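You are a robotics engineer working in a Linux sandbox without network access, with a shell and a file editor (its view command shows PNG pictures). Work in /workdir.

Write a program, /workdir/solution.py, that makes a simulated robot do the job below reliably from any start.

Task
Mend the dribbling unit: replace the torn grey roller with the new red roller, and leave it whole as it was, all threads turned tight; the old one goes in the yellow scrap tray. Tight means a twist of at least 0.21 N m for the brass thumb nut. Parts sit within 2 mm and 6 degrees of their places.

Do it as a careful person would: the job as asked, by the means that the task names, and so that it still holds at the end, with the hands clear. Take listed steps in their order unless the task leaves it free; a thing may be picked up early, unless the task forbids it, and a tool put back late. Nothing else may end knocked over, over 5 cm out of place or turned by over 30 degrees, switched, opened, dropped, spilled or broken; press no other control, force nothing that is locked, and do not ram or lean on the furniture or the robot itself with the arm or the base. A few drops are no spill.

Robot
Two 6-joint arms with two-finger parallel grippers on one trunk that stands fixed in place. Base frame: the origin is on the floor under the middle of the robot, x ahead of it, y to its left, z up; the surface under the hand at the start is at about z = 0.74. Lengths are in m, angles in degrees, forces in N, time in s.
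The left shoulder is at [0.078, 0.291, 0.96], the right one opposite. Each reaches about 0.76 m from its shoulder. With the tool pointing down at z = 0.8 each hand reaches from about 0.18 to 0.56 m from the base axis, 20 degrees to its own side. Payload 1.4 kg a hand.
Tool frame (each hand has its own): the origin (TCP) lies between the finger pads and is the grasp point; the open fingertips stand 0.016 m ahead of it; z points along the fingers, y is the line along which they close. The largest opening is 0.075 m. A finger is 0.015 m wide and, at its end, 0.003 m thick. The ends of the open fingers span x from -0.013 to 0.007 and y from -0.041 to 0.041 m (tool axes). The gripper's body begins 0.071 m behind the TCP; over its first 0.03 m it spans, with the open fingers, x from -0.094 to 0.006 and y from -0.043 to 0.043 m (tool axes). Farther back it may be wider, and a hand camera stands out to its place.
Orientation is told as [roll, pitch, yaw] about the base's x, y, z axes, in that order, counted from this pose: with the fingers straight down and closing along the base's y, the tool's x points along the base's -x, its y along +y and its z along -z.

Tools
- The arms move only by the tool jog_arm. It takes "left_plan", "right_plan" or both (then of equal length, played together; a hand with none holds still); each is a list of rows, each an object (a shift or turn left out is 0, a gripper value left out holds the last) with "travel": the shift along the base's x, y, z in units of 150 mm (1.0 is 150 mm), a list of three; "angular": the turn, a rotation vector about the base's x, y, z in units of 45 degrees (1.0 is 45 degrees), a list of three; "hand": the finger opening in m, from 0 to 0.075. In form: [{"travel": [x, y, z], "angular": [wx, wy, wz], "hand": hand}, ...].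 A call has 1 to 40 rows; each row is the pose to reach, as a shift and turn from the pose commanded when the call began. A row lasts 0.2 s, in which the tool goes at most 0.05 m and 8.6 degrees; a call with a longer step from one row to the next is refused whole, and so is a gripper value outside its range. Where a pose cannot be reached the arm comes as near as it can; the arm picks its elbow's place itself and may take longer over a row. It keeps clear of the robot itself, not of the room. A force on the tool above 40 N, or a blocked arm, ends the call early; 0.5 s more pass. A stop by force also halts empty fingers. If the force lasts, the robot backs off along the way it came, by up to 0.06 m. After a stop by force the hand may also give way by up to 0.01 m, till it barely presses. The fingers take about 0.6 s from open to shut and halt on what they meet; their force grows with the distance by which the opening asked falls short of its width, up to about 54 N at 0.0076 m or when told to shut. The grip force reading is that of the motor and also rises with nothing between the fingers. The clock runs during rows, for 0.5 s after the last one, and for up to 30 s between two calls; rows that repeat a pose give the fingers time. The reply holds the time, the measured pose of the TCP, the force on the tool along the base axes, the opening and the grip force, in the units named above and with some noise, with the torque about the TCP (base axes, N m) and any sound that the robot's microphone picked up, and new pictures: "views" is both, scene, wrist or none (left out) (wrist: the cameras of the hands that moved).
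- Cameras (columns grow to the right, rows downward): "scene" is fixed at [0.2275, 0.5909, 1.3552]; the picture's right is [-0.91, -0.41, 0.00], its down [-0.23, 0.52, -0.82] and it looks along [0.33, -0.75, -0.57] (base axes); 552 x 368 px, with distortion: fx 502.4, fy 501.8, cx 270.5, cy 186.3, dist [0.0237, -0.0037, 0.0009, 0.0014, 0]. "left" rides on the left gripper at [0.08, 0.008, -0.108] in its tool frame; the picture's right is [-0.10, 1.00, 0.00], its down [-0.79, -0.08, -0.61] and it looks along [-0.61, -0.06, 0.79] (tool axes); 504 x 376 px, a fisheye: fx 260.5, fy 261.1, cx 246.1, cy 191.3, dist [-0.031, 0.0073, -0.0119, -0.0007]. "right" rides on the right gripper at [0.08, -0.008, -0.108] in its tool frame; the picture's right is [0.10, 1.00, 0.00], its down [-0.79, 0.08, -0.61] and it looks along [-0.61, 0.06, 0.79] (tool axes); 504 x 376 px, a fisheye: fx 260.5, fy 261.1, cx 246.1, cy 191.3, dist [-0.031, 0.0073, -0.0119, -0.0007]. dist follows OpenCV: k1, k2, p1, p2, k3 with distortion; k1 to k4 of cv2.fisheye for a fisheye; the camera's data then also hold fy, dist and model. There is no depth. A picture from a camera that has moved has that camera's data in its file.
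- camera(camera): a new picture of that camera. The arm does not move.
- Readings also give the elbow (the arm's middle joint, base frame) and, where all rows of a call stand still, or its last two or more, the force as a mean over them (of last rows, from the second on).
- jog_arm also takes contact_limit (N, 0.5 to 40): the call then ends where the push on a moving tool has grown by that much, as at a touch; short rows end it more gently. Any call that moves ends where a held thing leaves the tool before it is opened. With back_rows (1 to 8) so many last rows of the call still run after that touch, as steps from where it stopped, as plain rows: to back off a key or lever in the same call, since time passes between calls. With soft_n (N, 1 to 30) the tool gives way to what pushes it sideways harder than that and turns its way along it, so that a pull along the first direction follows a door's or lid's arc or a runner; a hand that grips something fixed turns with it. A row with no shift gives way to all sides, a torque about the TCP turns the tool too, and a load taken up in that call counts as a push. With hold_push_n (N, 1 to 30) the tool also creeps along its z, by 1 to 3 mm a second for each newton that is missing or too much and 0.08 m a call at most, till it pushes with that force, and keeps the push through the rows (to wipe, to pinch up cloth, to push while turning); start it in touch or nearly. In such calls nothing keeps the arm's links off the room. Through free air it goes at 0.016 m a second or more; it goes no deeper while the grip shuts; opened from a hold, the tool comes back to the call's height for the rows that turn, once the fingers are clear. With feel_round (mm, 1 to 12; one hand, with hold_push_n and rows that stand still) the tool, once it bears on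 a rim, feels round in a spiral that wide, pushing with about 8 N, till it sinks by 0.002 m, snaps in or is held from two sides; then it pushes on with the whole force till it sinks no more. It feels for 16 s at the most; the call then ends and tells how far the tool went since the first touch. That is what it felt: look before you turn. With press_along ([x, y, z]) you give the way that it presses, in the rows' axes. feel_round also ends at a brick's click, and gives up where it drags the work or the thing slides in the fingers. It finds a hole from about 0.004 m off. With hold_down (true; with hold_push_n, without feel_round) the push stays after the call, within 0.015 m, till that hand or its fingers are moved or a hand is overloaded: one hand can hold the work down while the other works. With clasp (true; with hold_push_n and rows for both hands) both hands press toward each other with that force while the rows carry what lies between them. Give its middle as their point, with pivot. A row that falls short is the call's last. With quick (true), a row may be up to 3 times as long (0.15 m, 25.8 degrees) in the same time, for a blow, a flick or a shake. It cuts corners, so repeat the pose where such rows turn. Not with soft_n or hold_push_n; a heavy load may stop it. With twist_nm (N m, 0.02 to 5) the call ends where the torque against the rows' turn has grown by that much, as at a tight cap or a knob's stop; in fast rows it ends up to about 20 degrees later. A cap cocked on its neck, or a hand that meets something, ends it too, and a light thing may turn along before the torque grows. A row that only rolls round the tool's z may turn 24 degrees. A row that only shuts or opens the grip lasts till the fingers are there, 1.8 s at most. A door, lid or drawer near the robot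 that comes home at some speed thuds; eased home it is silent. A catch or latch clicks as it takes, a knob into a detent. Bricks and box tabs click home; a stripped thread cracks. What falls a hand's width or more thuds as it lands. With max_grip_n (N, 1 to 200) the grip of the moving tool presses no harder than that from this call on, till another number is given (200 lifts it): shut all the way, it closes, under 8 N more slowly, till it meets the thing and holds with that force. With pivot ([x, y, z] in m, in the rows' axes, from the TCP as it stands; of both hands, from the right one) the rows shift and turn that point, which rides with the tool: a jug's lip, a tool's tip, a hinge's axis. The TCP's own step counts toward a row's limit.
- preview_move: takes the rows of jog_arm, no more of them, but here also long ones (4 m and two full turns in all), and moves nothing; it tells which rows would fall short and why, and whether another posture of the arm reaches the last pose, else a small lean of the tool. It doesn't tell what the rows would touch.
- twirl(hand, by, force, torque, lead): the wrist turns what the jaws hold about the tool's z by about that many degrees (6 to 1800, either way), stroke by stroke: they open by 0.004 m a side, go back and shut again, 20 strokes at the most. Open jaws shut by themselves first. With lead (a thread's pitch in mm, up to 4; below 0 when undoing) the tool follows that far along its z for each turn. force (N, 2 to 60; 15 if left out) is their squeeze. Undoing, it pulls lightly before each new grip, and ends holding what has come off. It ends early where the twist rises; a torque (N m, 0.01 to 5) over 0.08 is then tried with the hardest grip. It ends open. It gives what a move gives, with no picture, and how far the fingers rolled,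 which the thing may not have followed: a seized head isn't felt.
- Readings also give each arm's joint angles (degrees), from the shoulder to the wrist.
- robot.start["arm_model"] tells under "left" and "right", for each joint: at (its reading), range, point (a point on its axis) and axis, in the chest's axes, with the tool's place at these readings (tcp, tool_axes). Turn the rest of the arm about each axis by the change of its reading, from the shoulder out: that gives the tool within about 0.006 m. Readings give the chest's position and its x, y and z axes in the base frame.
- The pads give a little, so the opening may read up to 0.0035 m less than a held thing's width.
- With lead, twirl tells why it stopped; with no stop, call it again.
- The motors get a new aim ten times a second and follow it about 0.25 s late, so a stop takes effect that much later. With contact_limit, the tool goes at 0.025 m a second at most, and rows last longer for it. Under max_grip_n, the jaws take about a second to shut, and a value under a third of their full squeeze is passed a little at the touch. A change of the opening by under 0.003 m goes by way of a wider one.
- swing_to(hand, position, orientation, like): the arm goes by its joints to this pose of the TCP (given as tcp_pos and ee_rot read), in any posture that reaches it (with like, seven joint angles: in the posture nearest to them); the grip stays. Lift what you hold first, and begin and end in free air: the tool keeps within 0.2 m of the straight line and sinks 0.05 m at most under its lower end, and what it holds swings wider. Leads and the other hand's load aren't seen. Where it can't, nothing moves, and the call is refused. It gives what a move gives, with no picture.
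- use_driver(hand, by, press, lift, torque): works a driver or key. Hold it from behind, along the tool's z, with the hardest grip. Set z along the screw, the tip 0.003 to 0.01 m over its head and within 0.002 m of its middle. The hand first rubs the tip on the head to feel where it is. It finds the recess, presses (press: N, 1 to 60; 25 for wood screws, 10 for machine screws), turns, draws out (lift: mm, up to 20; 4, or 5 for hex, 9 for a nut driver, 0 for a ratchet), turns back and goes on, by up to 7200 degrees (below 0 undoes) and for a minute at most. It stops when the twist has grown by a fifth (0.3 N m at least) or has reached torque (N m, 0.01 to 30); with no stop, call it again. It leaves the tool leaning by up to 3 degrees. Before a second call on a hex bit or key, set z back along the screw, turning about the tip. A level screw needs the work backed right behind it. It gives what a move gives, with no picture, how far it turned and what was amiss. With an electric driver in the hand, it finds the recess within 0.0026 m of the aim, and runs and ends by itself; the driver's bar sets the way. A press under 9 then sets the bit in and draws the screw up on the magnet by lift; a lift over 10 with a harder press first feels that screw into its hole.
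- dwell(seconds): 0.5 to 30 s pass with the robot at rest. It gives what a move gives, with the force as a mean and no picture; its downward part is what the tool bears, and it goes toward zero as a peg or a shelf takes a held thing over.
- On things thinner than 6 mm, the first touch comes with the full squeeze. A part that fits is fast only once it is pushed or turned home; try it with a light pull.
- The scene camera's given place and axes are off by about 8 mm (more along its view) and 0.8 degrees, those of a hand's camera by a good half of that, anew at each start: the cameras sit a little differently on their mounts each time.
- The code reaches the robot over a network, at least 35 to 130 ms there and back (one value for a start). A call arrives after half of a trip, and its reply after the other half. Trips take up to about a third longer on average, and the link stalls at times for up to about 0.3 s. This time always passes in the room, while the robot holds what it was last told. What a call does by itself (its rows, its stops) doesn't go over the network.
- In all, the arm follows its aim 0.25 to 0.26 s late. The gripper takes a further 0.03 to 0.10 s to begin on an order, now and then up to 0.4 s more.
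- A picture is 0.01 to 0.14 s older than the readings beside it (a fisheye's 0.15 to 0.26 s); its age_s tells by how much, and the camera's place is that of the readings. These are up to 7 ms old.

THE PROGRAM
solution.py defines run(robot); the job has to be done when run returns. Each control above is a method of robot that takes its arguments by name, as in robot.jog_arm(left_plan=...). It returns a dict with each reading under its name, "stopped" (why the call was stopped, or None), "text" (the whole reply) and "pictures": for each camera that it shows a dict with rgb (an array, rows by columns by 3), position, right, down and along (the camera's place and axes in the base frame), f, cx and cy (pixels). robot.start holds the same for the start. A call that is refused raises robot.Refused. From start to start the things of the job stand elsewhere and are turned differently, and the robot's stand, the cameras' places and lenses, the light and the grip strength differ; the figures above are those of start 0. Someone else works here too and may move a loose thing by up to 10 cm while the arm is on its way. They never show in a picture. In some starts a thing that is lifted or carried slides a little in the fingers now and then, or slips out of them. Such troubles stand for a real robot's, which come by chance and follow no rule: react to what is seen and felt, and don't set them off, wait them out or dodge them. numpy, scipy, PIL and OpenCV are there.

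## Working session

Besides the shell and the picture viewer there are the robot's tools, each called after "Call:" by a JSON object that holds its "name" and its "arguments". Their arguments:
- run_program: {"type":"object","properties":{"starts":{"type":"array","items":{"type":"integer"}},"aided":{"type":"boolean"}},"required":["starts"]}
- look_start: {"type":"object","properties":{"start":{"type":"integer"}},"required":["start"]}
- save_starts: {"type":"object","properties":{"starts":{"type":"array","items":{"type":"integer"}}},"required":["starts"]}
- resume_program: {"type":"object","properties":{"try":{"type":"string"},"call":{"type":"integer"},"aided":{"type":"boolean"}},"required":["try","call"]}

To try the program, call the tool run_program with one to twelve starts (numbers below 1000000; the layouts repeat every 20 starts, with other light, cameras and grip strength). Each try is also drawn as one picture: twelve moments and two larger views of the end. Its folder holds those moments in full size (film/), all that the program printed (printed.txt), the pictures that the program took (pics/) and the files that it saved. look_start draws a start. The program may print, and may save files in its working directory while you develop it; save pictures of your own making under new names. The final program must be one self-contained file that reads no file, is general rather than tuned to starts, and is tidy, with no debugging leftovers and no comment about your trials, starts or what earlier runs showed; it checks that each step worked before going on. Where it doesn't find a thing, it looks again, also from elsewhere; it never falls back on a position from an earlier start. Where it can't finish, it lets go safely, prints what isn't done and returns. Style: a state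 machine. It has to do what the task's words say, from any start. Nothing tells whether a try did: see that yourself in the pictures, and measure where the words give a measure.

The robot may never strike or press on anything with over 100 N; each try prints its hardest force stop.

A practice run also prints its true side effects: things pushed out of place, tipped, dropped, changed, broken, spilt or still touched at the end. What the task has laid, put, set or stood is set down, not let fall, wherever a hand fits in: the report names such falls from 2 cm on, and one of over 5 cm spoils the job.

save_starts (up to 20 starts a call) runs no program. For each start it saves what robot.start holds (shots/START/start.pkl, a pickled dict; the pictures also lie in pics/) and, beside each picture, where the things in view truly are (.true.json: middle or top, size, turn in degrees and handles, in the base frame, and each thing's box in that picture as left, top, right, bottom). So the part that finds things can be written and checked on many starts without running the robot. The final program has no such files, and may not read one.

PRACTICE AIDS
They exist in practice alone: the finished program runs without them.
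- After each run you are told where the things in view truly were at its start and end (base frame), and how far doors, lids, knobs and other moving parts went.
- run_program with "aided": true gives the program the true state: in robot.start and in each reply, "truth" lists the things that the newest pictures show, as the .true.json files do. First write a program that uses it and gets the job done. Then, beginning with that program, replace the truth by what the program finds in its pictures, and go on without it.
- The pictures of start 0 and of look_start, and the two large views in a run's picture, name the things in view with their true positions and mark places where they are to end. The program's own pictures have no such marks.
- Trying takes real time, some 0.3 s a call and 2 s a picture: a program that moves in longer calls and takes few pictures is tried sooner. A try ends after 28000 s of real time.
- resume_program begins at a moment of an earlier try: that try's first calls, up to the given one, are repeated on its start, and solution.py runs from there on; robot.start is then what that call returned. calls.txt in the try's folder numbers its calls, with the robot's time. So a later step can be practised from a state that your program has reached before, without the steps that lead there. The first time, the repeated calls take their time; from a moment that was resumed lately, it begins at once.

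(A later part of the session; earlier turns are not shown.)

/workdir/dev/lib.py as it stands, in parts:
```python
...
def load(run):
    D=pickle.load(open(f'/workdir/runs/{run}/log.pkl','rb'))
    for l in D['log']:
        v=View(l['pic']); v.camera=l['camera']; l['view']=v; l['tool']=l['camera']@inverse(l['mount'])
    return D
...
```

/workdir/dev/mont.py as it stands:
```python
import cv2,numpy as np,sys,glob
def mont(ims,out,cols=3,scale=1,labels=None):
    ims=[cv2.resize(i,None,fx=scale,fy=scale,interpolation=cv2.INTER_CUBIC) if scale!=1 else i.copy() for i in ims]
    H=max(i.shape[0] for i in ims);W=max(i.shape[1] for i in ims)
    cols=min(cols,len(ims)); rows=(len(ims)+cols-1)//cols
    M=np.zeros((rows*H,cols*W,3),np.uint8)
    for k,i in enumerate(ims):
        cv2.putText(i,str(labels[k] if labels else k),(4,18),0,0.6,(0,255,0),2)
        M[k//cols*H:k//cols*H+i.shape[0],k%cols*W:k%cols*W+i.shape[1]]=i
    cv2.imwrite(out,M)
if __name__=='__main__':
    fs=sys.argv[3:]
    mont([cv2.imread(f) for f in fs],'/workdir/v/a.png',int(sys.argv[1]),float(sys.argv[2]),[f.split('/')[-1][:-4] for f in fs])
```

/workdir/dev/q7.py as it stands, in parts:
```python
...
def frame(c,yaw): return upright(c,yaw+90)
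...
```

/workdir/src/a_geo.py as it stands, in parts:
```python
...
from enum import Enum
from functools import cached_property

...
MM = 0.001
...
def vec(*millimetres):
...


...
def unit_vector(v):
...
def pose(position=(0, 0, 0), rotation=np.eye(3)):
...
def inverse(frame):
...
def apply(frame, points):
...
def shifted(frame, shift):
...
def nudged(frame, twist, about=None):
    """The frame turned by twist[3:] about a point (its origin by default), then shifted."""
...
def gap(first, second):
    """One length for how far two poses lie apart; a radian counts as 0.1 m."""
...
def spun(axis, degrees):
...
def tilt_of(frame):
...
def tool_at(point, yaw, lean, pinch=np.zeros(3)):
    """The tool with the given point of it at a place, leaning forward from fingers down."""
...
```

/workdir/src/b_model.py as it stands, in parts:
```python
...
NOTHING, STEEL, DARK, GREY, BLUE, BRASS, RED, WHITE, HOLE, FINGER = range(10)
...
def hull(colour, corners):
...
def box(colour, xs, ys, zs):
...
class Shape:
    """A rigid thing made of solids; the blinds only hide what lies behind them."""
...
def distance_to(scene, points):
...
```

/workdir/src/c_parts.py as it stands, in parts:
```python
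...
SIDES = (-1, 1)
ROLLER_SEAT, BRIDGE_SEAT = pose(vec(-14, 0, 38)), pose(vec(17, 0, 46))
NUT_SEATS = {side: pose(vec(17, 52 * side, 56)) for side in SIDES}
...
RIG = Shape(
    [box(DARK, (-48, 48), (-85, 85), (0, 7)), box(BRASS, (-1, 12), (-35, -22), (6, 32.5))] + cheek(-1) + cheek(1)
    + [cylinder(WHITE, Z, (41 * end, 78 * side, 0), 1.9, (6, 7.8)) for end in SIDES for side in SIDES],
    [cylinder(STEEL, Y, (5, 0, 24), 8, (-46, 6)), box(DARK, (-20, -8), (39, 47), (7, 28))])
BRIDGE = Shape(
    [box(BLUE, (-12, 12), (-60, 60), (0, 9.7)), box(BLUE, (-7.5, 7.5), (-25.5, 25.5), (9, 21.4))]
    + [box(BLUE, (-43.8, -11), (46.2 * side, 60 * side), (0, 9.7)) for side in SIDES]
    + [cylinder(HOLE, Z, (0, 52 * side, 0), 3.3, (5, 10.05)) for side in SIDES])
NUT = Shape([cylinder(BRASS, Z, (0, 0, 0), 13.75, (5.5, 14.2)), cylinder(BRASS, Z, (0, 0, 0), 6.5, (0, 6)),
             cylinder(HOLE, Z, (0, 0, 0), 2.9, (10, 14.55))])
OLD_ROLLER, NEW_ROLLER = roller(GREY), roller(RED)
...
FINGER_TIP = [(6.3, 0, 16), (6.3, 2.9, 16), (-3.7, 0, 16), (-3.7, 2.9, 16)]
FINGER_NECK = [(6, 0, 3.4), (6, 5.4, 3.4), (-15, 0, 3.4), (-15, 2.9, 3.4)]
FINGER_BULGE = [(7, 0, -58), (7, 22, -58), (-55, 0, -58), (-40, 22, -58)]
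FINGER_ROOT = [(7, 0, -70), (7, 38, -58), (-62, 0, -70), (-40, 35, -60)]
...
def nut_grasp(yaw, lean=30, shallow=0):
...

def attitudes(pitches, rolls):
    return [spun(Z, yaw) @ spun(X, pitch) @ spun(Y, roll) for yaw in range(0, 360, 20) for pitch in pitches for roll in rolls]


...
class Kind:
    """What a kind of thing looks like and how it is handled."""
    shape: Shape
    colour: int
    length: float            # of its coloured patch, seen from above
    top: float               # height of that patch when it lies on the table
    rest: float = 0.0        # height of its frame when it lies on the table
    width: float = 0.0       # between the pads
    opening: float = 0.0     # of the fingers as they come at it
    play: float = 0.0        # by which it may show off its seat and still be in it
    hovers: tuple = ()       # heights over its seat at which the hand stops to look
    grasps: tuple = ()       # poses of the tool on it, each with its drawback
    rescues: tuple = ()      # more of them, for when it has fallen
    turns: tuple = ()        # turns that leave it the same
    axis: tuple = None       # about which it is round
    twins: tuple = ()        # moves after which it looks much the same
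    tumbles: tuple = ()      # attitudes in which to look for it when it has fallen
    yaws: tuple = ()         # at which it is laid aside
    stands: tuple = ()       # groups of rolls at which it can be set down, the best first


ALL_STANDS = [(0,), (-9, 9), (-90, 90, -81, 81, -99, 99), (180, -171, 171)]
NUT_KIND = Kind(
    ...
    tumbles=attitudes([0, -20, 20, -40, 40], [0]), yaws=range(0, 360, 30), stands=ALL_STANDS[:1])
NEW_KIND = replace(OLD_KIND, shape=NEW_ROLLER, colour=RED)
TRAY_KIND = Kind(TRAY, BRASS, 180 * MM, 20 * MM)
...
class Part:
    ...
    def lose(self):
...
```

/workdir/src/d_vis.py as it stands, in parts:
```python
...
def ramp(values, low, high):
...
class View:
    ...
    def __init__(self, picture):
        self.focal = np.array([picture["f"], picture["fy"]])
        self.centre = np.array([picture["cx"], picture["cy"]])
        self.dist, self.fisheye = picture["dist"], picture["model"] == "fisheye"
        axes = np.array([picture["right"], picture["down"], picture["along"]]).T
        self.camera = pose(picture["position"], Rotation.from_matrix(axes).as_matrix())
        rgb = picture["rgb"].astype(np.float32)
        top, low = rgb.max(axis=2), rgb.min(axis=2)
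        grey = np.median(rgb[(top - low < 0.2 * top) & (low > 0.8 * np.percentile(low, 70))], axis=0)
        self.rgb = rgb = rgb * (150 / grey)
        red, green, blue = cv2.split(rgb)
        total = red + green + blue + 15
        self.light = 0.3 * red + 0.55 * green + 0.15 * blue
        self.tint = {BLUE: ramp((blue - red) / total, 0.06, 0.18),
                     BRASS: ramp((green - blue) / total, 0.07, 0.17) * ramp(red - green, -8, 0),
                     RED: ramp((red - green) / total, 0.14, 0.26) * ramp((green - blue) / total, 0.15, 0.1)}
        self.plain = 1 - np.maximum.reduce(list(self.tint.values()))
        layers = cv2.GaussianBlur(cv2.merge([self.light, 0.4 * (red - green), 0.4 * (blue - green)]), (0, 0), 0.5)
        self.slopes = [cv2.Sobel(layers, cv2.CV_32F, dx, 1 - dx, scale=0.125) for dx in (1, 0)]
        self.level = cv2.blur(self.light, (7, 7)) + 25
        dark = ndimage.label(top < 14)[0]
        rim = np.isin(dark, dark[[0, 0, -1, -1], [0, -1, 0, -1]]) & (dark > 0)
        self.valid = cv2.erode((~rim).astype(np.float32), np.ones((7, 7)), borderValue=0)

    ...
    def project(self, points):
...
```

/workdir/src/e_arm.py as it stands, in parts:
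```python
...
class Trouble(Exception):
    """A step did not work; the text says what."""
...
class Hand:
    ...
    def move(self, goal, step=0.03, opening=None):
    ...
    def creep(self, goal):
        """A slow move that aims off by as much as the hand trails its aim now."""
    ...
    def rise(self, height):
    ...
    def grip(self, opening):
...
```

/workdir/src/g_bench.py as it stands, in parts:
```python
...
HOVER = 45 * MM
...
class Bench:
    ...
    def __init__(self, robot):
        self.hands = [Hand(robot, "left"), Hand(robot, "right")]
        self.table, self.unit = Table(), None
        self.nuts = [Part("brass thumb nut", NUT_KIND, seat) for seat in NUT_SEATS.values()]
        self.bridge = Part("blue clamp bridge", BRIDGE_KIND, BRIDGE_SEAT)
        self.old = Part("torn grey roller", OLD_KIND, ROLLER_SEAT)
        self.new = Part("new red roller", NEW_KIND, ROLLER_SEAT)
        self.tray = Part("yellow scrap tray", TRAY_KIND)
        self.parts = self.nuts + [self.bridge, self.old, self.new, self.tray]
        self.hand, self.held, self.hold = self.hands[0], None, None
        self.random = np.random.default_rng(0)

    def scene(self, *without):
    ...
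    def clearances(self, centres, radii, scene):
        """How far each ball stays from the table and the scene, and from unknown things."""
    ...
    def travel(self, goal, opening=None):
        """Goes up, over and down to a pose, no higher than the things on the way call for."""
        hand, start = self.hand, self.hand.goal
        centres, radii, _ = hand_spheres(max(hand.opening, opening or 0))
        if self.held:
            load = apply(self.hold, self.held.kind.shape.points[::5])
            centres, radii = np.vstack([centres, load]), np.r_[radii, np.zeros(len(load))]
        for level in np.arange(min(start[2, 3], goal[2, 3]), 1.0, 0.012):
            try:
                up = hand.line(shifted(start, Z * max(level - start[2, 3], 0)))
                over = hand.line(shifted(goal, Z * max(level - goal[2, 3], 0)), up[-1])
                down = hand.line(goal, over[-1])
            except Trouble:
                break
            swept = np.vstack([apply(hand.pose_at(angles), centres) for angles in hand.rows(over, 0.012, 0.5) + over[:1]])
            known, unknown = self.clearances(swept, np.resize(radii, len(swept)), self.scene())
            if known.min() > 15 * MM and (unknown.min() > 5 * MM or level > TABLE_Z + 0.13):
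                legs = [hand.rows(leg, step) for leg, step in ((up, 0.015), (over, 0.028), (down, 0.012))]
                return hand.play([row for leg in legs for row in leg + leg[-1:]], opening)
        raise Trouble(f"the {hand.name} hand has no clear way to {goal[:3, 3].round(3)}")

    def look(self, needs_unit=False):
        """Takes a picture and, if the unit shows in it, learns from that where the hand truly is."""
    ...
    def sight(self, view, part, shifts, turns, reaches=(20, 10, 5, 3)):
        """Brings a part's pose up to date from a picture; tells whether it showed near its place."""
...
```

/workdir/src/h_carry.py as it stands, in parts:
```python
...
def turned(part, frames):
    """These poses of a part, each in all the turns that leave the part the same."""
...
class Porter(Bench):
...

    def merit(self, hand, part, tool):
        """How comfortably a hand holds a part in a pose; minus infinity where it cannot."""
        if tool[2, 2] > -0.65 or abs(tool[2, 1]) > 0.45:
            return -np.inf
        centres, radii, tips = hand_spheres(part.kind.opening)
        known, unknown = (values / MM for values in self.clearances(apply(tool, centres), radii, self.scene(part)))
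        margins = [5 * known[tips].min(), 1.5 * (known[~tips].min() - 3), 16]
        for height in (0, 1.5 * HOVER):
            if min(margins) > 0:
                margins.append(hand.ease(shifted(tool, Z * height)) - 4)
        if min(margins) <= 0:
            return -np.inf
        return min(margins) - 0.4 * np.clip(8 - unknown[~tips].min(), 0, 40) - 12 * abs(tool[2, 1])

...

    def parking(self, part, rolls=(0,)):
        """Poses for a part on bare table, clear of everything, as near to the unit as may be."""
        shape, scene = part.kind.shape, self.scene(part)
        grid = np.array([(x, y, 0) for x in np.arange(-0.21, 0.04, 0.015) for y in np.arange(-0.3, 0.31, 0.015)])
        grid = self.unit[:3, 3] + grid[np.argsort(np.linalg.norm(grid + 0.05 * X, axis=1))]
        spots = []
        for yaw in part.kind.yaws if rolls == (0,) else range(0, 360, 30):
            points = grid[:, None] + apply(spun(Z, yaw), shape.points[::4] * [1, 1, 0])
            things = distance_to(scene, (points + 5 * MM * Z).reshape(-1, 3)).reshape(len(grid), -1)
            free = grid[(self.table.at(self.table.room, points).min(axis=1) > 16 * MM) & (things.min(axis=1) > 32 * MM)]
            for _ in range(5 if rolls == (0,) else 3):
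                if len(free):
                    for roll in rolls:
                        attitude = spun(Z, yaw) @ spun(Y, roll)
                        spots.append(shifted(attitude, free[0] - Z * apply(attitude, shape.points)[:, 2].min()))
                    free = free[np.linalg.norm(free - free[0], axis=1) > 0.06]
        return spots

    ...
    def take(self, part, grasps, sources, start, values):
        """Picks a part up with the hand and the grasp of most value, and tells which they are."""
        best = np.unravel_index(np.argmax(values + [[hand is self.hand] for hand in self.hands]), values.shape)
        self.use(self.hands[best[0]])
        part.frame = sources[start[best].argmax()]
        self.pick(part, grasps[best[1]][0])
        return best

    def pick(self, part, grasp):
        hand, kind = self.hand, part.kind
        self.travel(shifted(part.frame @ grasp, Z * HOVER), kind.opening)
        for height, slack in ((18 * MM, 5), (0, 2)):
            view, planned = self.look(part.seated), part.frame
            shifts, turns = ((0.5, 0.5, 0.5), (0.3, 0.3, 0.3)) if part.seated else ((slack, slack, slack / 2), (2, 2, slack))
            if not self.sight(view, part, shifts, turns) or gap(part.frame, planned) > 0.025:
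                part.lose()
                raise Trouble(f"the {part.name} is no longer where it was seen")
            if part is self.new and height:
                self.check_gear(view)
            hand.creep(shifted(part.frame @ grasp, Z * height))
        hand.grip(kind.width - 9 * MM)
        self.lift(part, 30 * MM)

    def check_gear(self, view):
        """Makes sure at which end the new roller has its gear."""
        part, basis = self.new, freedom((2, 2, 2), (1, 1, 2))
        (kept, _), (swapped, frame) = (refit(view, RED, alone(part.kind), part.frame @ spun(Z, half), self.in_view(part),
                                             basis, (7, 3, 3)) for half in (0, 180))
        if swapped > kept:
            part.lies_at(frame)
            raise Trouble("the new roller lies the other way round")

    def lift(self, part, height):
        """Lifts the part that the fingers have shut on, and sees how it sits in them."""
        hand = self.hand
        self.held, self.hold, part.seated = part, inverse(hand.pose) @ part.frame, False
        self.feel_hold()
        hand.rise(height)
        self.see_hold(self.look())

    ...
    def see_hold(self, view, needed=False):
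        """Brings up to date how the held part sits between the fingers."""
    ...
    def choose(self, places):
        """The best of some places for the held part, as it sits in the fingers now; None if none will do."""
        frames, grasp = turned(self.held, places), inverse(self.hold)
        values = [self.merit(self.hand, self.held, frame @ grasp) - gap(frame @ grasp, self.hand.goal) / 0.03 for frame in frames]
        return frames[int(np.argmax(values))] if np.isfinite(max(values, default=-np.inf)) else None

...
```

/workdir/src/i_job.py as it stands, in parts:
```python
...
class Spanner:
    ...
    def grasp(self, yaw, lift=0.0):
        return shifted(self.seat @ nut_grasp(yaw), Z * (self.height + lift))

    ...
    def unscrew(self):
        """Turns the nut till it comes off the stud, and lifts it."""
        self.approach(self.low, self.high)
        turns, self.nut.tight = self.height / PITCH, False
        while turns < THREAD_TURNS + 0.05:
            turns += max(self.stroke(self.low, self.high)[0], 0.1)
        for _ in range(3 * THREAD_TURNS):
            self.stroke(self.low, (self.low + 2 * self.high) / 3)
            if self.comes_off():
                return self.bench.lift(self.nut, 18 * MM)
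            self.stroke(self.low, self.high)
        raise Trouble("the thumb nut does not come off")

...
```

View /workdir/v/a.png

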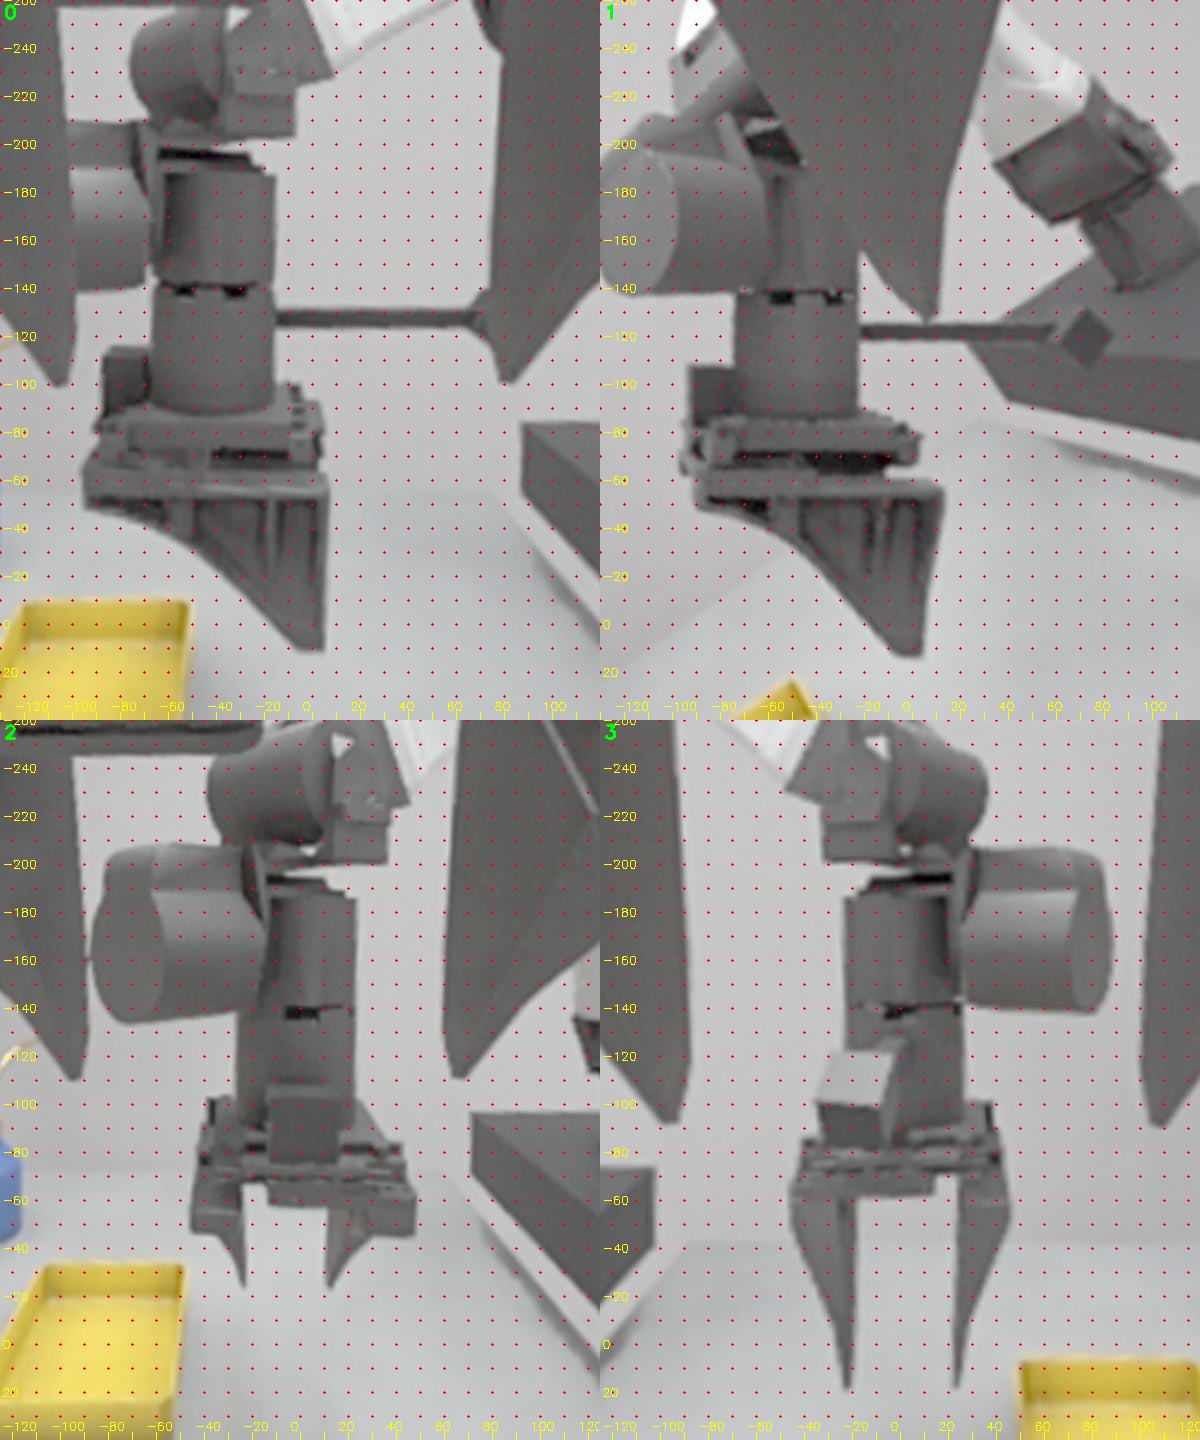

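```bash
cd /workdir/dev; export OMP_NUM_THREADS=1; cat > p3.py <<'E'
from lib import *
D=load('024_start4'); ims=[];lab=[]
for l in D['log']:
    if l['call'] in (140,143,146,149,197,208,242,245,248,251,273,276,315,318,363,366,370,377,380,423):
        nx=[m for m in D['log'] if m['call']>l['call'] and not m['lost'][0]][0]
        T=nx['frames'][0] if l['held'] is None else l['tool']@l['hold']
        c=l['view'].project(apply(T,vec(0,0,8))).astype(int); r=45
        im=(255*np.clip(l['view'].rgb[:,:,::-1]/255.,0,1)**0.6).astype(np.uint8)
        im=cv2.copyMakeBorder(im,r,r,r,r,0); ims.append(cv2.resize(im[c[1]:c[1]+2*r,c[0]:c[0]+2*r],None,fx=3.5,fy=3.5,interpolation=cv2.INTER_CUBIC)); lab.append(l['call'])
mont(ims,'/workdir/v/a.png',5,1,lab)
E
python3 p3.py
```

```text
(no output)
```

View /workdir/v/a.png

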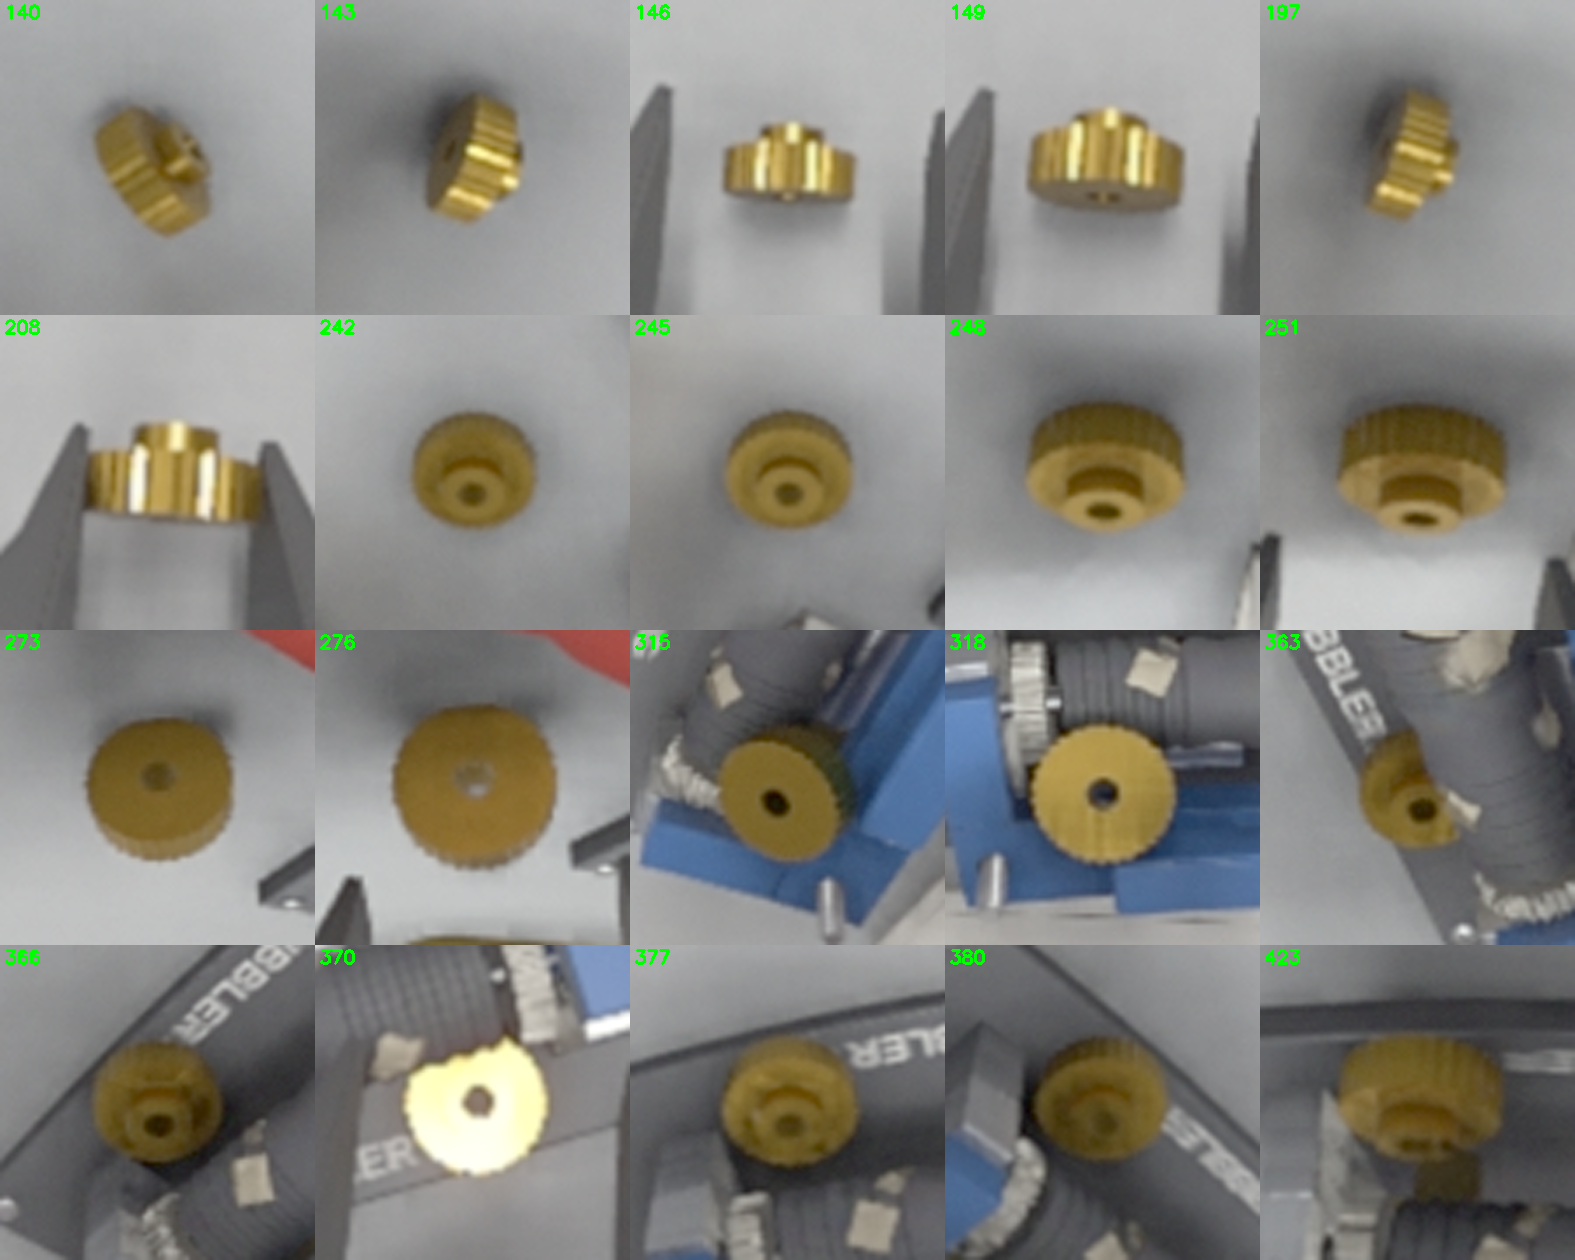

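```bash
cd /workdir/dev; export OMP_NUM_THREADS=1; cat > p4.py <<'E'
from lib import *
D=load('024_start4')
for l in D['log']:
    if l['call'] in (370,146):
        nx=[m for m in D['log'] if m['call']>=l['call']-5 and not m['lost'][0]][0]
        c=l['view'].project(apply(nx['frames'][0],vec(0,0,8))).astype(int)
        for dy in (-10,0,10):
            print(l['pic']['rgb'][c[1]+dy,c[0]-20:c[0]+21:4].tolist())
            print(l['view'].tint[BRASS][c[1]+dy,c[0]-20:c[0]+21:4])
        print(l['view'].rgb[c[1],c[0]+8]/l['pic']['rgb'][c[1],c[0]+8])
E
python3 p4.py; python3 -c "import mujoco" ; python3 -c "import pybullet"
```

```text
[[128, 128, 137], [127, 126, 135], [124, 124, 132], [119, 117, 123], [89, 73, 50], [143, 124, 72], [152, 139, 87], [103, 95, 88], [131, 129, 135], [134, 134, 142], [140, 140, 148]]
[0.   0.   0.   0.   0.46 0.92 0.78 0.   0.   0.   0.  ]
[[126, 126, 134], [76, 57, 29], [100, 73, 21], [219, 200, 120], [157, 123, 45], [132, 98, 33], [111, 84, 26], [222, 216, 134], [214, 179, 85], [91, 68, 26], [108, 97, 84]]
[0.   1.   1.   0.9  1.   1.   1.   0.86 1.   1.   0.  ]
[[134, 132, 141], [105, 101, 104], [70, 64, 64], [61, 55, 50], [53, 45, 40], [96, 81, 59], [52, 42, 32], [58, 50, 41], [72, 61, 45], [68, 59, 44], [121, 117, 118]]
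[0.   0.   0.   0.   0.   0.33 0.16 0.01 0.29 0.26 0.  ]
[1.03 1.04 0.98]
[[116, 105, 93], [79, 66, 50], [133, 127, 81], [148, 142, 83], [244, 232, 129], [247, 241, 147], [248, 248, 161], [248, 250, 174], [249, 250, 176], [243, 244, 167], [78, 69, 57]]
[0.   0.21 0.74 0.96 1.   0.89 0.75 0.41 0.46 0.52 0.  ]
[[82, 70, 58], [248, 243, 171], [249, 249, 169], [246, 242, 167], [242, 240, 193], [84, 66, 53], [85, 66, 55], [236, 233, 206], [248, 250, 198], [247, 245, 158], [241, 233, 149]]
[0.   0.52 0.63 0.57 0.15 0.04 0.   0.   0.14 0.76 0.76]
[[109, 102, 104], [160, 151, 130], [249, 249, 218], [248, 249, 218], [248, 250, 217], [247, 250, 226], [248, 249, 227], [247, 249, 221], [247, 249, 194], [248, 247, 166], [105, 98, 72]]
[0.   0.   0.   0.   0.   0.   0.   0.   0.18 0.65 0.35]
[1.08 1.08 1.02]Traceback (most recent call last):
  File "<string>", line 1, in <module>
    import pybullet
ModuleNotFoundError: No module named 'pybullet'
```

```bash
cd /tmp; python3 -c "import mujoco; print(mujoco.__version__)"
```

```text
3.10.0
```

```bash
cd /workdir; python3 - <<'E'
def sub(f,a,b):
    s=open(f).read(); assert s.count(a)==1,(f,a,s.count(a)); open(f,'w').write(s.replace(a,b))
def between(f,a,b,new):
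    s=open(f).read(); i=s.index(a); j=s.index(b,i); open(f,'w').write(s[:i]+new+s[j:])
f='src/c_parts.py'
sub(f,"2.9, (10, 14.55))","2.9, (-0.35, 14.55))")
between(f,"FINGER_BULGE =","def attitudes",'''FINGER_WAIST = [(7, 0, -34), (7, 18, -34), (-55, 0, -34), (-55, 9, -34)]
FINGER_ROOT = [(8, 0, -48), (8, 25, -48), (-94, 0, -47), (-94, 26, -47)]
FINGER_BLIND = [(7, 0, -70), (7, 38, -58), (-62, 0, -70), (-40, 35, -60)]


def fingers(opening):
    def pair(corners):
        return [hull(FINGER, [(x, side * (y + opening / MM / 2), z) for x, y, z in corners]) for side in SIDES]
    return Shape(pair(FINGER_TIP + FINGER_NECK),
                 pair(FINGER_NECK + FINGER_BLIND) + [box(FINGER, (-90, 12), (-70, 70), (-100, -58))])


@cache
def hand_spheres(opening):
    """Centres and radii of balls that stand for the hand, and which of them are the fingertips."""
    sections = np.array([FINGER_TIP, FINGER_NECK, FINGER_WAIST, FINGER_ROOT], float)
    sections = np.concatenate([sections, (sections[:, :2] + sections[:, 2:]) / 2], axis=1)
    finger = np.vstack([sections[3:].reshape(-1, 3)] + [np.linspace(lower, upper, count, False).reshape(-1, 3)
                                                        for lower, upper, count in zip(sections, sections[1:], (2, 5, 2))])
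    finger[:, 1] += opening / MM / 2
    body = list(itertools.product((-94, -60, -25, 6), (-43, -15, 15, 43), (-62, -101)))
    wrist = [(85 * np.cos(angle) - 44, 85 * np.sin(angle), -136) for angle in np.radians(range(0, 360, 45))]
    centres = np.vstack([finger, finger * [1, -1, 1], body, wrist, [(89, 0, -120)]])
    return centres * MM, np.r_[np.zeros(len(centres) - 1), 19] * MM, centres[:, 2] > -35


@dataclass(frozen=True, eq=False)
class Grasp:
    """A pose of the tool on a part, its drawback, and how far the way there slants along the fingers."""
    tool: np.ndarray
    cost: float = 0.0
    slant: float = 0.0

    def way_out(self, frame):
        return unit_vector((1 - self.slant) * Z - self.slant * frame[:3, :3] @ self.tool[:3, 2])


def on_nut(yaw, lean=30, shallow=0):
    return tool_at(vec(0, 0, 9.5), yaw, lean, vec(0.5, 0, 11 + shallow))


def on_bridge(yaw, lean):
    return tool_at(vec(0, 0, 18.5), yaw, lean, vec(0.5, 0, 11))


def on_roller(yaw, lean, along, shallow=0):
    return tool_at(vec(0, along, 0), yaw, lean, vec(0.5, 0, 8.5 + shallow))


''')
sub(f,"# poses of the tool on it, each with its drawback","# for when it sits in the unit or on the table")
sub(f,"# more of them, for when it has fallen","# more grasps, for when it has fallen")
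between(f,"ALL_STANDS =","NEW_KIND =",'''SLANTS = (0, 0.5, 1)
ALL_STANDS = [(0,), (-10, 10), (-20, 20), (-90, 90, -80, 80, -100, 100), (180, -165, 165)]
NUT_KIND = Kind(
    NUT, BRASS, 30 * MM, 11 * MM, width=27.5 * MM, opening=42 * MM, play=2.5 * MM, hovers=vec(29, 20, 13),
    grasps=[Grasp(on_nut(0, lean), cost) for lean, cost in ((30, 0), (15, 4))],
    rescues=[Grasp(on_nut(0, lean, shallow), shallow + slant, slant)
             for lean in range(0, 360, 10) for shallow in (0, 3) for slant in SLANTS],
    turns=[spun(Z, degrees) for degrees in range(0, 360, 30)], axis=Z, twins=[pose(vec(0, 0, 19.7)) @ spun(Y, 180)],
    tumbles=attitudes([0], range(0, 181, 30)), yaws=[0], stands=ALL_STANDS)
BRIDGE_KIND = Kind(
    BRIDGE, BLUE, 120 * MM, 10 * MM, width=51 * MM, opening=70 * MM, play=2.5 * MM, hovers=vec(45, 36, 29),
    grasps=[Grasp(on_bridge(yaw, lean), cost) for yaw in (0, 180) for lean, cost in ((30, 0), (18, 3), (0, 6))],
    rescues=[Grasp(on_bridge(yaw, lean), slant, slant) for yaw in (0, 180) for lean in range(-110, 111, 10) for slant in SLANTS],
    turns=[np.eye(4)], tumbles=attitudes([0, -25, 25], [0, -30, 30, -60, 60, -90, 90, 180]),
    yaws=(0, -30, 30, -60, 60), stands=ALL_STANDS[:4])
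OLD_KIND = Kind(
    OLD_ROLLER, GREY, 72 * MM, 15 * MM, 13 * MM, width=25.4 * MM, opening=42 * MM, play=3.5 * MM,
    hovers=vec(45, 30, 20),
    grasps=[Grasp(on_roller(yaw, *style), cost) for yaw in (-90, 90) for cost, *style in
            ((0, 25, 16), (1, 33, 16), (2, 14, 16), (4, 2, 16), (6, -15, 16), (3, 25, -16), (5, 35, -22),
             (5, 20, 18, 3), (6, 20, -18, 3))],
    rescues=[Grasp(on_roller(yaw, lean, along, shallow), shallow + slant, slant) for yaw in (-90, 90)
             for lean in range(-30, 46, 15) for along in (-26, 0, 26) for shallow in (0, 4) for slant in SLANTS],
    turns=[spun(Y, degrees) for degrees in (0, -17, 17)], axis=Y, twins=[spun(Z, 180)],
    tumbles=attitudes([0, -20, 20, -40, 40], [0]), yaws=range(0, 360, 30), stands=ALL_STANDS[:1])
''')
sub('src/a_geo.py',"from functools import cached_property","from functools import cache, cached_property")
sub('src/i_job.py',"nut_grasp(yaw)","on_nut(yaw)")
f='src/d_vis.py'
sub(f,"""        self.rgb = rgb = rgb * (150 / grey)
""","""        glare = ramp(rgb[..., :2].min(axis=2), 220, 240) * ramp(rgb[..., 1] - rgb[..., 2], 8, 20)
        self.rgb = rgb = rgb * (150 / grey)
""")
sub(f,"""BRASS: ramp((green - blue) / total, 0.07, 0.17) * ramp(red - green, -8, 0),""","""BRASS: np.maximum(ramp((green - blue) / total, 0.07, 0.17) * ramp(red - green, -8, 0),
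                                       glare * ramp(green - blue, 8, 20)),""")
f='src/g_bench.py'
sub(f,"hand_spheres(max(hand.opening, opening or 0))","hand_spheres(round(max(hand.opening, opening or 0), 3))")
f='src/h_carry.py'
between(f,"    def merit(","    def parking",'''    def merit(self, hand, part, frame, grasp):
        """How comfortably a hand holds a part in a pose, and gets there; minus infinity where it cannot."""
        tool, way = frame @ grasp.tool, grasp.way_out(frame)
        if tool[2, 2] > -0.62 or abs(tool[2, 1]) > 0.45:
            return -np.inf
        path = np.r_[np.outer(vec(0, 7, 14, 22, 32, 45), way), HOVER * way + np.outer(vec(20, 45), Z)]
        ease = min(hand.ease(shifted(tool, shift)) for shift in path[[0, -2]]) - 4
        if ease <= 0:
            return -np.inf
        (centres, radii, tips), scene = hand_spheres(part.kind.opening), self.scene(part)
        swept = (apply(tool, centres) + path[:, None]).reshape(-1, 3)
        known, unknown = (values.reshape(len(path), -1) / MM for values in self.clearances(swept, np.tile(radii, len(path)), scene))
        carried = (apply(frame, part.kind.shape.points[::4]) + path[2:5, None]).reshape(-1, 3)
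        least = min(5 * known[:, tips].min(), 1.5 * (known[:, ~tips].min() - 3), ease, 16)
        if least <= 0 or distance_to(scene, carried).min() < -2 * MM:
            return -np.inf
        return (least - grasp.cost - 0.4 * np.clip(8 - unknown[0, ~tips].min(), 0, 40) - 12 * abs(tool[2, 1])
                - 8 * sum(gap(tool, other) < 0.025 for other in self.mishaps))

    def merits(self, part, grasps, frames, wanted=True):
        """Merit by hand, grasp and frame; of the hands' grasps only the wanted ones are rated."""
        table = np.full((len(self.hands), len(grasps), len(frames)), -np.inf)
        for hand, index in np.argwhere(np.broadcast_to(wanted, table.shape[:2])):
            table[hand, index] = [self.merit(self.hands[hand], part, frame, grasps[index]) for frame in frames]
        return table

''')
sub(f,"self.pick(part, grasps[best[1]][0])","self.pick(part, grasps[best[1]])")
between(f,"    def pick(","    def check_gear",'''    def pick(self, part, grasp):
        hand, kind, way = self.hand, part.kind, grasp.way_out(part.frame)
        self.travel(shifted(part.frame @ grasp.tool, way * HOVER), kind.opening)
        for height, slack in ((18 * MM, 5), (0, 2)):
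            view, planned = self.look(part.seated), part.frame
            shifts, turns = ((0.5, 0.5, 0.5), (0.3, 0.3, 0.3)) if part.seated else ((slack, slack, slack / 2), (0.8, 0.8, slack))
            if not self.sight(view, part, shifts, turns) or gap(part.frame, planned) > 0.025:
                part.lose()
                raise Trouble(f"the {part.name} is no longer where it was seen")
            if part is self.new and height:
                self.check_gear(view)
            self.mishaps.append(part.frame @ grasp.tool)
            hand.creep(shifted(part.frame @ grasp.tool, way * height))
            self.mishaps.pop()
        hand.grip(kind.width - 9 * MM)
        self.lift(part, way * 30 * MM)

''')
sub(f,"    def lift(self, part, height):","    def lift(self, part, shift):")
sub(f,"        hand.rise(height)\n        self.see_hold(self.look())","        hand.move(shifted(hand.goal, shift), 0.008)\n        self.see_hold(self.look())")
sub('src/i_job.py',"self.bench.lift(self.nut, 18 * MM)","self.bench.lift(self.nut, vec(0, 0, 18))")
sub(f,"""        frames, grasp = turned(self.held, places), inverse(self.hold)
        values = [self.merit(self.hand, self.held, frame @ grasp) - gap(frame @ grasp, self.hand.goal) / 0.03 for frame in frames]""",
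"""        frames, grasp = turned(self.held, places), Grasp(inverse(self.hold))
        values = [self.merit(self.hand, self.held, frame, grasp) - gap(frame @ grasp.tool, self.hand.goal) / 0.03 for frame in frames]""")
sub('src/g_bench.py',"        self.random = np.random.default_rng(0)\n","        self.mishaps, self.random = [], np.random.default_rng(0)\n")
E
cat > dev/fall.py <<'E'
from lib import *
import mujoco
def geoms(shape,T,fixed):
    out=[];meshes=[]
    for s in shape.bodies:
        if s.colour==HOLE: continue
        if s.axis is not None:
            a,b=(apply(T,s.centre+e*s.axis) for e in s.span)
            out.append('<geom type="cylinder" size="%f" fromto="%f %f %f %f %f %f"/>'%(s.radius,*a,*b))
        else:
            P=np.array([p for r in s.ridges for p in r[:2]]); lo,hi=P.min(0),P.max(0); c=apply(T,(lo+hi)/2); q=Rotation.from_matrix(T[:3,:3]).as_quat()[[3,0,1,2]]
            out.append('<geom type="box" size="%f %f %f" pos="%f %f %f" quat="%f %f %f %f"/>'%(*(hi-lo)/2,*c,*q))
    return ''.join(out)
def world(shape,scene):
    xml='<mujoco><option timestep="0.0005" cone="elliptic"/><default><geom friction="0.5 0.004 0.0002" condim="6" solref="0.004 0.7" density="2500"/></default><worldbody><geom type="plane" size="2 2 .1"/>'
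    xml+=''.join(geoms(s,T,1) for s,T in scene)+'<body><freejoint/>'+geoms(shape,np.eye(4),0)+'</body></worldbody></mujoco>'
    m=mujoco.MjModel.from_xml_string(xml); return m,mujoco.MjData(m)
def drop(m,d,T,v,w):
    mujoco.mj_resetData(m,d); d.qpos[:3]=T[:3,3]; d.qpos[3:]=Rotation.from_matrix(T[:3,:3]).as_quat()[[3,0,1,2]]; d.qvel[:3]=v; d.qvel[3:]=w
    mujoco.mj_step(m,d,4000)
    return pose(d.qpos[:3].copy(),Rotation.from_quat(d.qpos[[4,5,6,3]]).as_matrix())
rng=np.random.default_rng(0); R={}
I=np.eye(4)
for name,shape,seat,scene,h in (('nut',NUT,NUT_SEATS[1],[(RIG,I),(BRIDGE,BRIDGE_SEAT),(OLD_ROLLER,ROLLER_SEAT),(NUT,NUT_SEATS[-1])],(17,36)),('bridge',BRIDGE,BRIDGE_SEAT,[(RIG,I),(OLD_ROLLER,ROLLER_SEAT)],(27,48)),('roller',OLD_ROLLER,ROLLER_SEAT,[(RIG,I)],(20,48))):
    m,d=world(shape,scene); R[name]=[]
    for k in range(80):
        a=rng.uniform(0.5,1.5)*np.pi if name!='nut' else rng.uniform(0.4,1.1)*np.pi; u=np.array([np.cos(a),np.sin(a),0]); along=0 if k%2 else rng.uniform(0,0.08)
        off=rng.normal(size=3)*[2.5e-3,2.5e-3,0]+u*along+Z*(rng.uniform(*h) if k%2 else h[1])*MM
        T=nudged(seat,np.r_[off,rng.normal(size=3)*0.04])
        E=drop(m,d,T,u*(0 if k%2 else 0.1),rng.normal(size=3)*1.5); R[name].append(E)
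    print(name,[(*(E[:3,3]*1000).round().astype(int).tolist(),int(tilt_of(E) if name!='roller' else np.degrees(np.arcsin(abs(E[2,1]))))) for E in R[name]])
pickle.dump(R,open('/workdir/v/falls.pkl','wb'))
E
cd dev; export OMP_NUM_THREADS=1; time python3 fall.py
```

```text
nut [(-15, 104, 14, 179), (6, 52, 69, 89), (-41, 85, 7, 51), (55, 73, 19, 147), (-23, 130, 0, 0), (60, 85, 18, 161), (9, 135, 0, 0), (10, 142, 14, 179), (-74, 42, 0, 0), (30, 167, 14, 180), (-56, 107, 14, 179), (21, 48, 67, 73), (-28, 120, 0, 0), (419, 536, 14, 89), (21, 135, 0, 0), (15, 48, 67, 72), (-68, 71, 0, 0), (425, 556, 14, 89), (8, 117, 0, 0), (27, 108, 0, 0), (-26, 104, 0, 3), (44, 96, 18, 159), (-94, 66, 14, 180), (55, 70, 19, 149), (64, 89, 17, 165), (-12, 40, 65, 137), (22, 106, 0, 0), (47, 127, 4, 37), (19, 123, 0, 0), (18, 51, 71, 0), (210, 755, 14, 89), (90, 68, 0, 0), (-175, 93, 4, 37), (-10, 42, 64, 129), (-11, 48, 58, 54), (-69, 30, 0, 0), (-41, 108, 14, 179), (16, 52, 71, 0), (-53, 67, 14, 89), (161, 39, 4, 37), (-69, 126, 14, 180), (93, 28, 0, 3), (15, 128, 14, 89), (23, 116, 0, 0), (-59, 107, 0, 0), (-232, 485, 14, 89), (7, 101, 17, 164), (-49, 38, 21, 89), (-32, 91, 4, 37), (19, 165, 14, 179), (20, 83, 21, 179), (9, 166, 14, 179), (17, 92, 1, 6), (-8, 25, 65, 117), (102, 183, 14, 89), (14, 160, 14, 180), (11, 119, 14, 89), (-225, 662, 14, 90), (18, 84, 21, 179), (-70, 28, 4, 37), (-41, 94, 1, 5), (701, 440, 14, 89), (-70, -31, 14, 180), (64, 32, 14, 180), (5, 94, 19, 156), (27, 113, 0, 0), (-73, -19, 14, 180), (-62, 29, 0, 0), (-55, 44, 1, 6), (15, 109, 4, 37), (-25, 140, 4, 37), (252, 193, 14, 90), (-10, 30, 65, 170), (-55, 28, 1, 6), (11, 126, 0, 0), (-18, 90, 14, 89), (-15, 97, 18, 160), (86, 63, 0, 0), (-79, 96, 14, 180), (-13, 31, 65, 177)]
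bridge [(-83, -59, 0, 0), (-12, -3, 52, 19), (-27, 25, 61, 127), (12, -1, 70, 33), (-52, 0, 6, 8), (11, -2, 69, 32), (-3, -78, 34, 34), (-1, 2, 49, 11), (-109, 12, 23, 162), (14, -3, 71, 34), (6, 17, 46, 25), (12, 2, 69, 32), (-69, 50, 21, 179), (-1, 4, 49, 11), (77, 4, 23, 162), (15, -3, 72, 38), (-5, -70, 37, 37), (-10, 0, 51, 6), (-18, -4, 51, 21), (22, 4, 71, 0), (-73, -60, 21, 179), (8, -6, 67, 29), (-119, -42, 0, 0), (10, 0, 68, 30), (-27, -43, 61, 116), (14, -5, 71, 35), (14, -5, 71, 35), (12, 1, 69, 32), (-5, -8, 49, 12), (8, 3, 67, 29), (-61, 61, 26, 167), (8, -6, 67, 29), (4, -74, 36, 32), (11, -3, 69, 32), (-6, -18, 49, 20), (14, 1, 71, 34), (3, -14, 47, 14), (3, 1, 59, 12), (-2, -2, 49, 11), (15, -5, 71, 37), (-7, -1, 50, 14), (9, -1, 68, 29), (-38, -70, 8, 1), (-1, 4, 48, 11), (-1, -36, 60, 75), (-2, 3, 49, 11), (-44, 57, 8, 8), (15, -3, 71, 37), (44, -26, 23, 122), (10, -1, 68, 30), (1, 31, 56, 30), (10, -1, 68, 30), (-112, -67, 0, 0), (13, -1, 70, 33), (-1, 5, 49, 11), (10, -2, 68, 30), (9, -10, 68, 30), (13, 0, 70, 33), (75, -3, 23, 162), (20, -1, 71, 0), (-65, 31, 0, 0), (20, -2, 71, 0), (-2, -24, 48, 13), (15, -5, 72, 37), (-149, -12, 0, 0), (-2, 2, 48, 12), (85, -4, 23, 162), (9, 0, 68, 30), (-14, -76, 34, 34), (8, 4, 67, 29), (-103, 26, 23, 162), (8, -5, 67, 29), (-1, 20, 48, 12), (21, -4, 71, 0), (-134, 12, 0, 0), (22, 3, 71, 0), (-32, 28, 61, 140), (-4, 2, 49, 13), (-4, -31, 49, 16), (9, -7, 68, 30)]
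roller [(-399, 89, 13, 0), (-13, -1, 37, 0), (-482, 171, 13, 0), (-14, -4, 47, 10), (-31, -12, 40, 29), (-14, -2, 37, 0), (-49, -15, 36, 33), (-8, 1, 46, 9), (-264, 171, 13, 0), (-13, 0, 37, 0), (-21, 20, 41, 29), (-15, -1, 37, 0), (-612, 60, 13, 0), (-14, 0, 37, 0), (-434, -94, 13, 0), (-15, -1, 37, 0), (-125, 9, 13, 0), (-15, 1, 37, 0), (-292, -21, 13, 0), (-14, 2, 45, 8), (-28, -11, 39, 28), (-12, 0, 45, 8), (-398, 74, 13, 0), (-22, -1, 46, 9), (-650, 34, 13, 0), (-15, 0, 37, 0), (-14, 40, 52, 46), (-7, 1, 46, 9), (-83, 6, 13, 0), (-30, -1, 27, 12), (-514, 24, 13, 0), (-13, -1, 37, 0), (-35, 1, 34, 21), (-14, -2, 47, 10), (-16, 34, 47, 38), (-9, 1, 46, 9), (-273, 66, 13, 0), (-15, -1, 37, 0), (-295, 43, 13, 0), (-11, 3, 45, 8), (-543, 220, 13, 0), (-6, 2, 46, 9), (-76, 55, 13, 0), (-8, -2, 46, 9), (-293, -73, 13, 0), (-16, 3, 53, 0), (-114, 19, 13, 0), (-14, 2, 37, 0), (-270, -57, 13, 0), (-16, 2, 45, 8), (-186, 149, 13, 0), (-13, 1, 37, 0), (-526, 120, 13, 0), (-16, 2, 45, 8), (-18, -17, 40, 28), (-15, -2, 53, 0), (-525, 212, 13, 0), (-11, -2, 45, 8), (-208, 15, 13, 0), (-6, -1, 46, 9), (-515, -349, 13, 0), (-13, -1, 37, 0), (-30, 20, 43, 33), (-15, -2, 45, 8), (-321, 99, 13, 0), (-13, 1, 37, 0), (-280, 10, 13, 0), (-15, 1, 37, 0), (-356, 39, 13, 0), (-11, 3, 45, 8), (-108, 41, 13, 0), (-12, -2, 45, 8), (-128, 30, 13, 0), (-15, 2, 37, 0), (-268, 4, 13, 0), (-14, 0, 37, 0), (-15, 28, 44, 34), (-19, -1, 46, 9), (-105, 7, 13, 0), (-14, 1, 37, 0)]
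real	0m43.925s
user	0m43.489s
sys	0m0.178s
```

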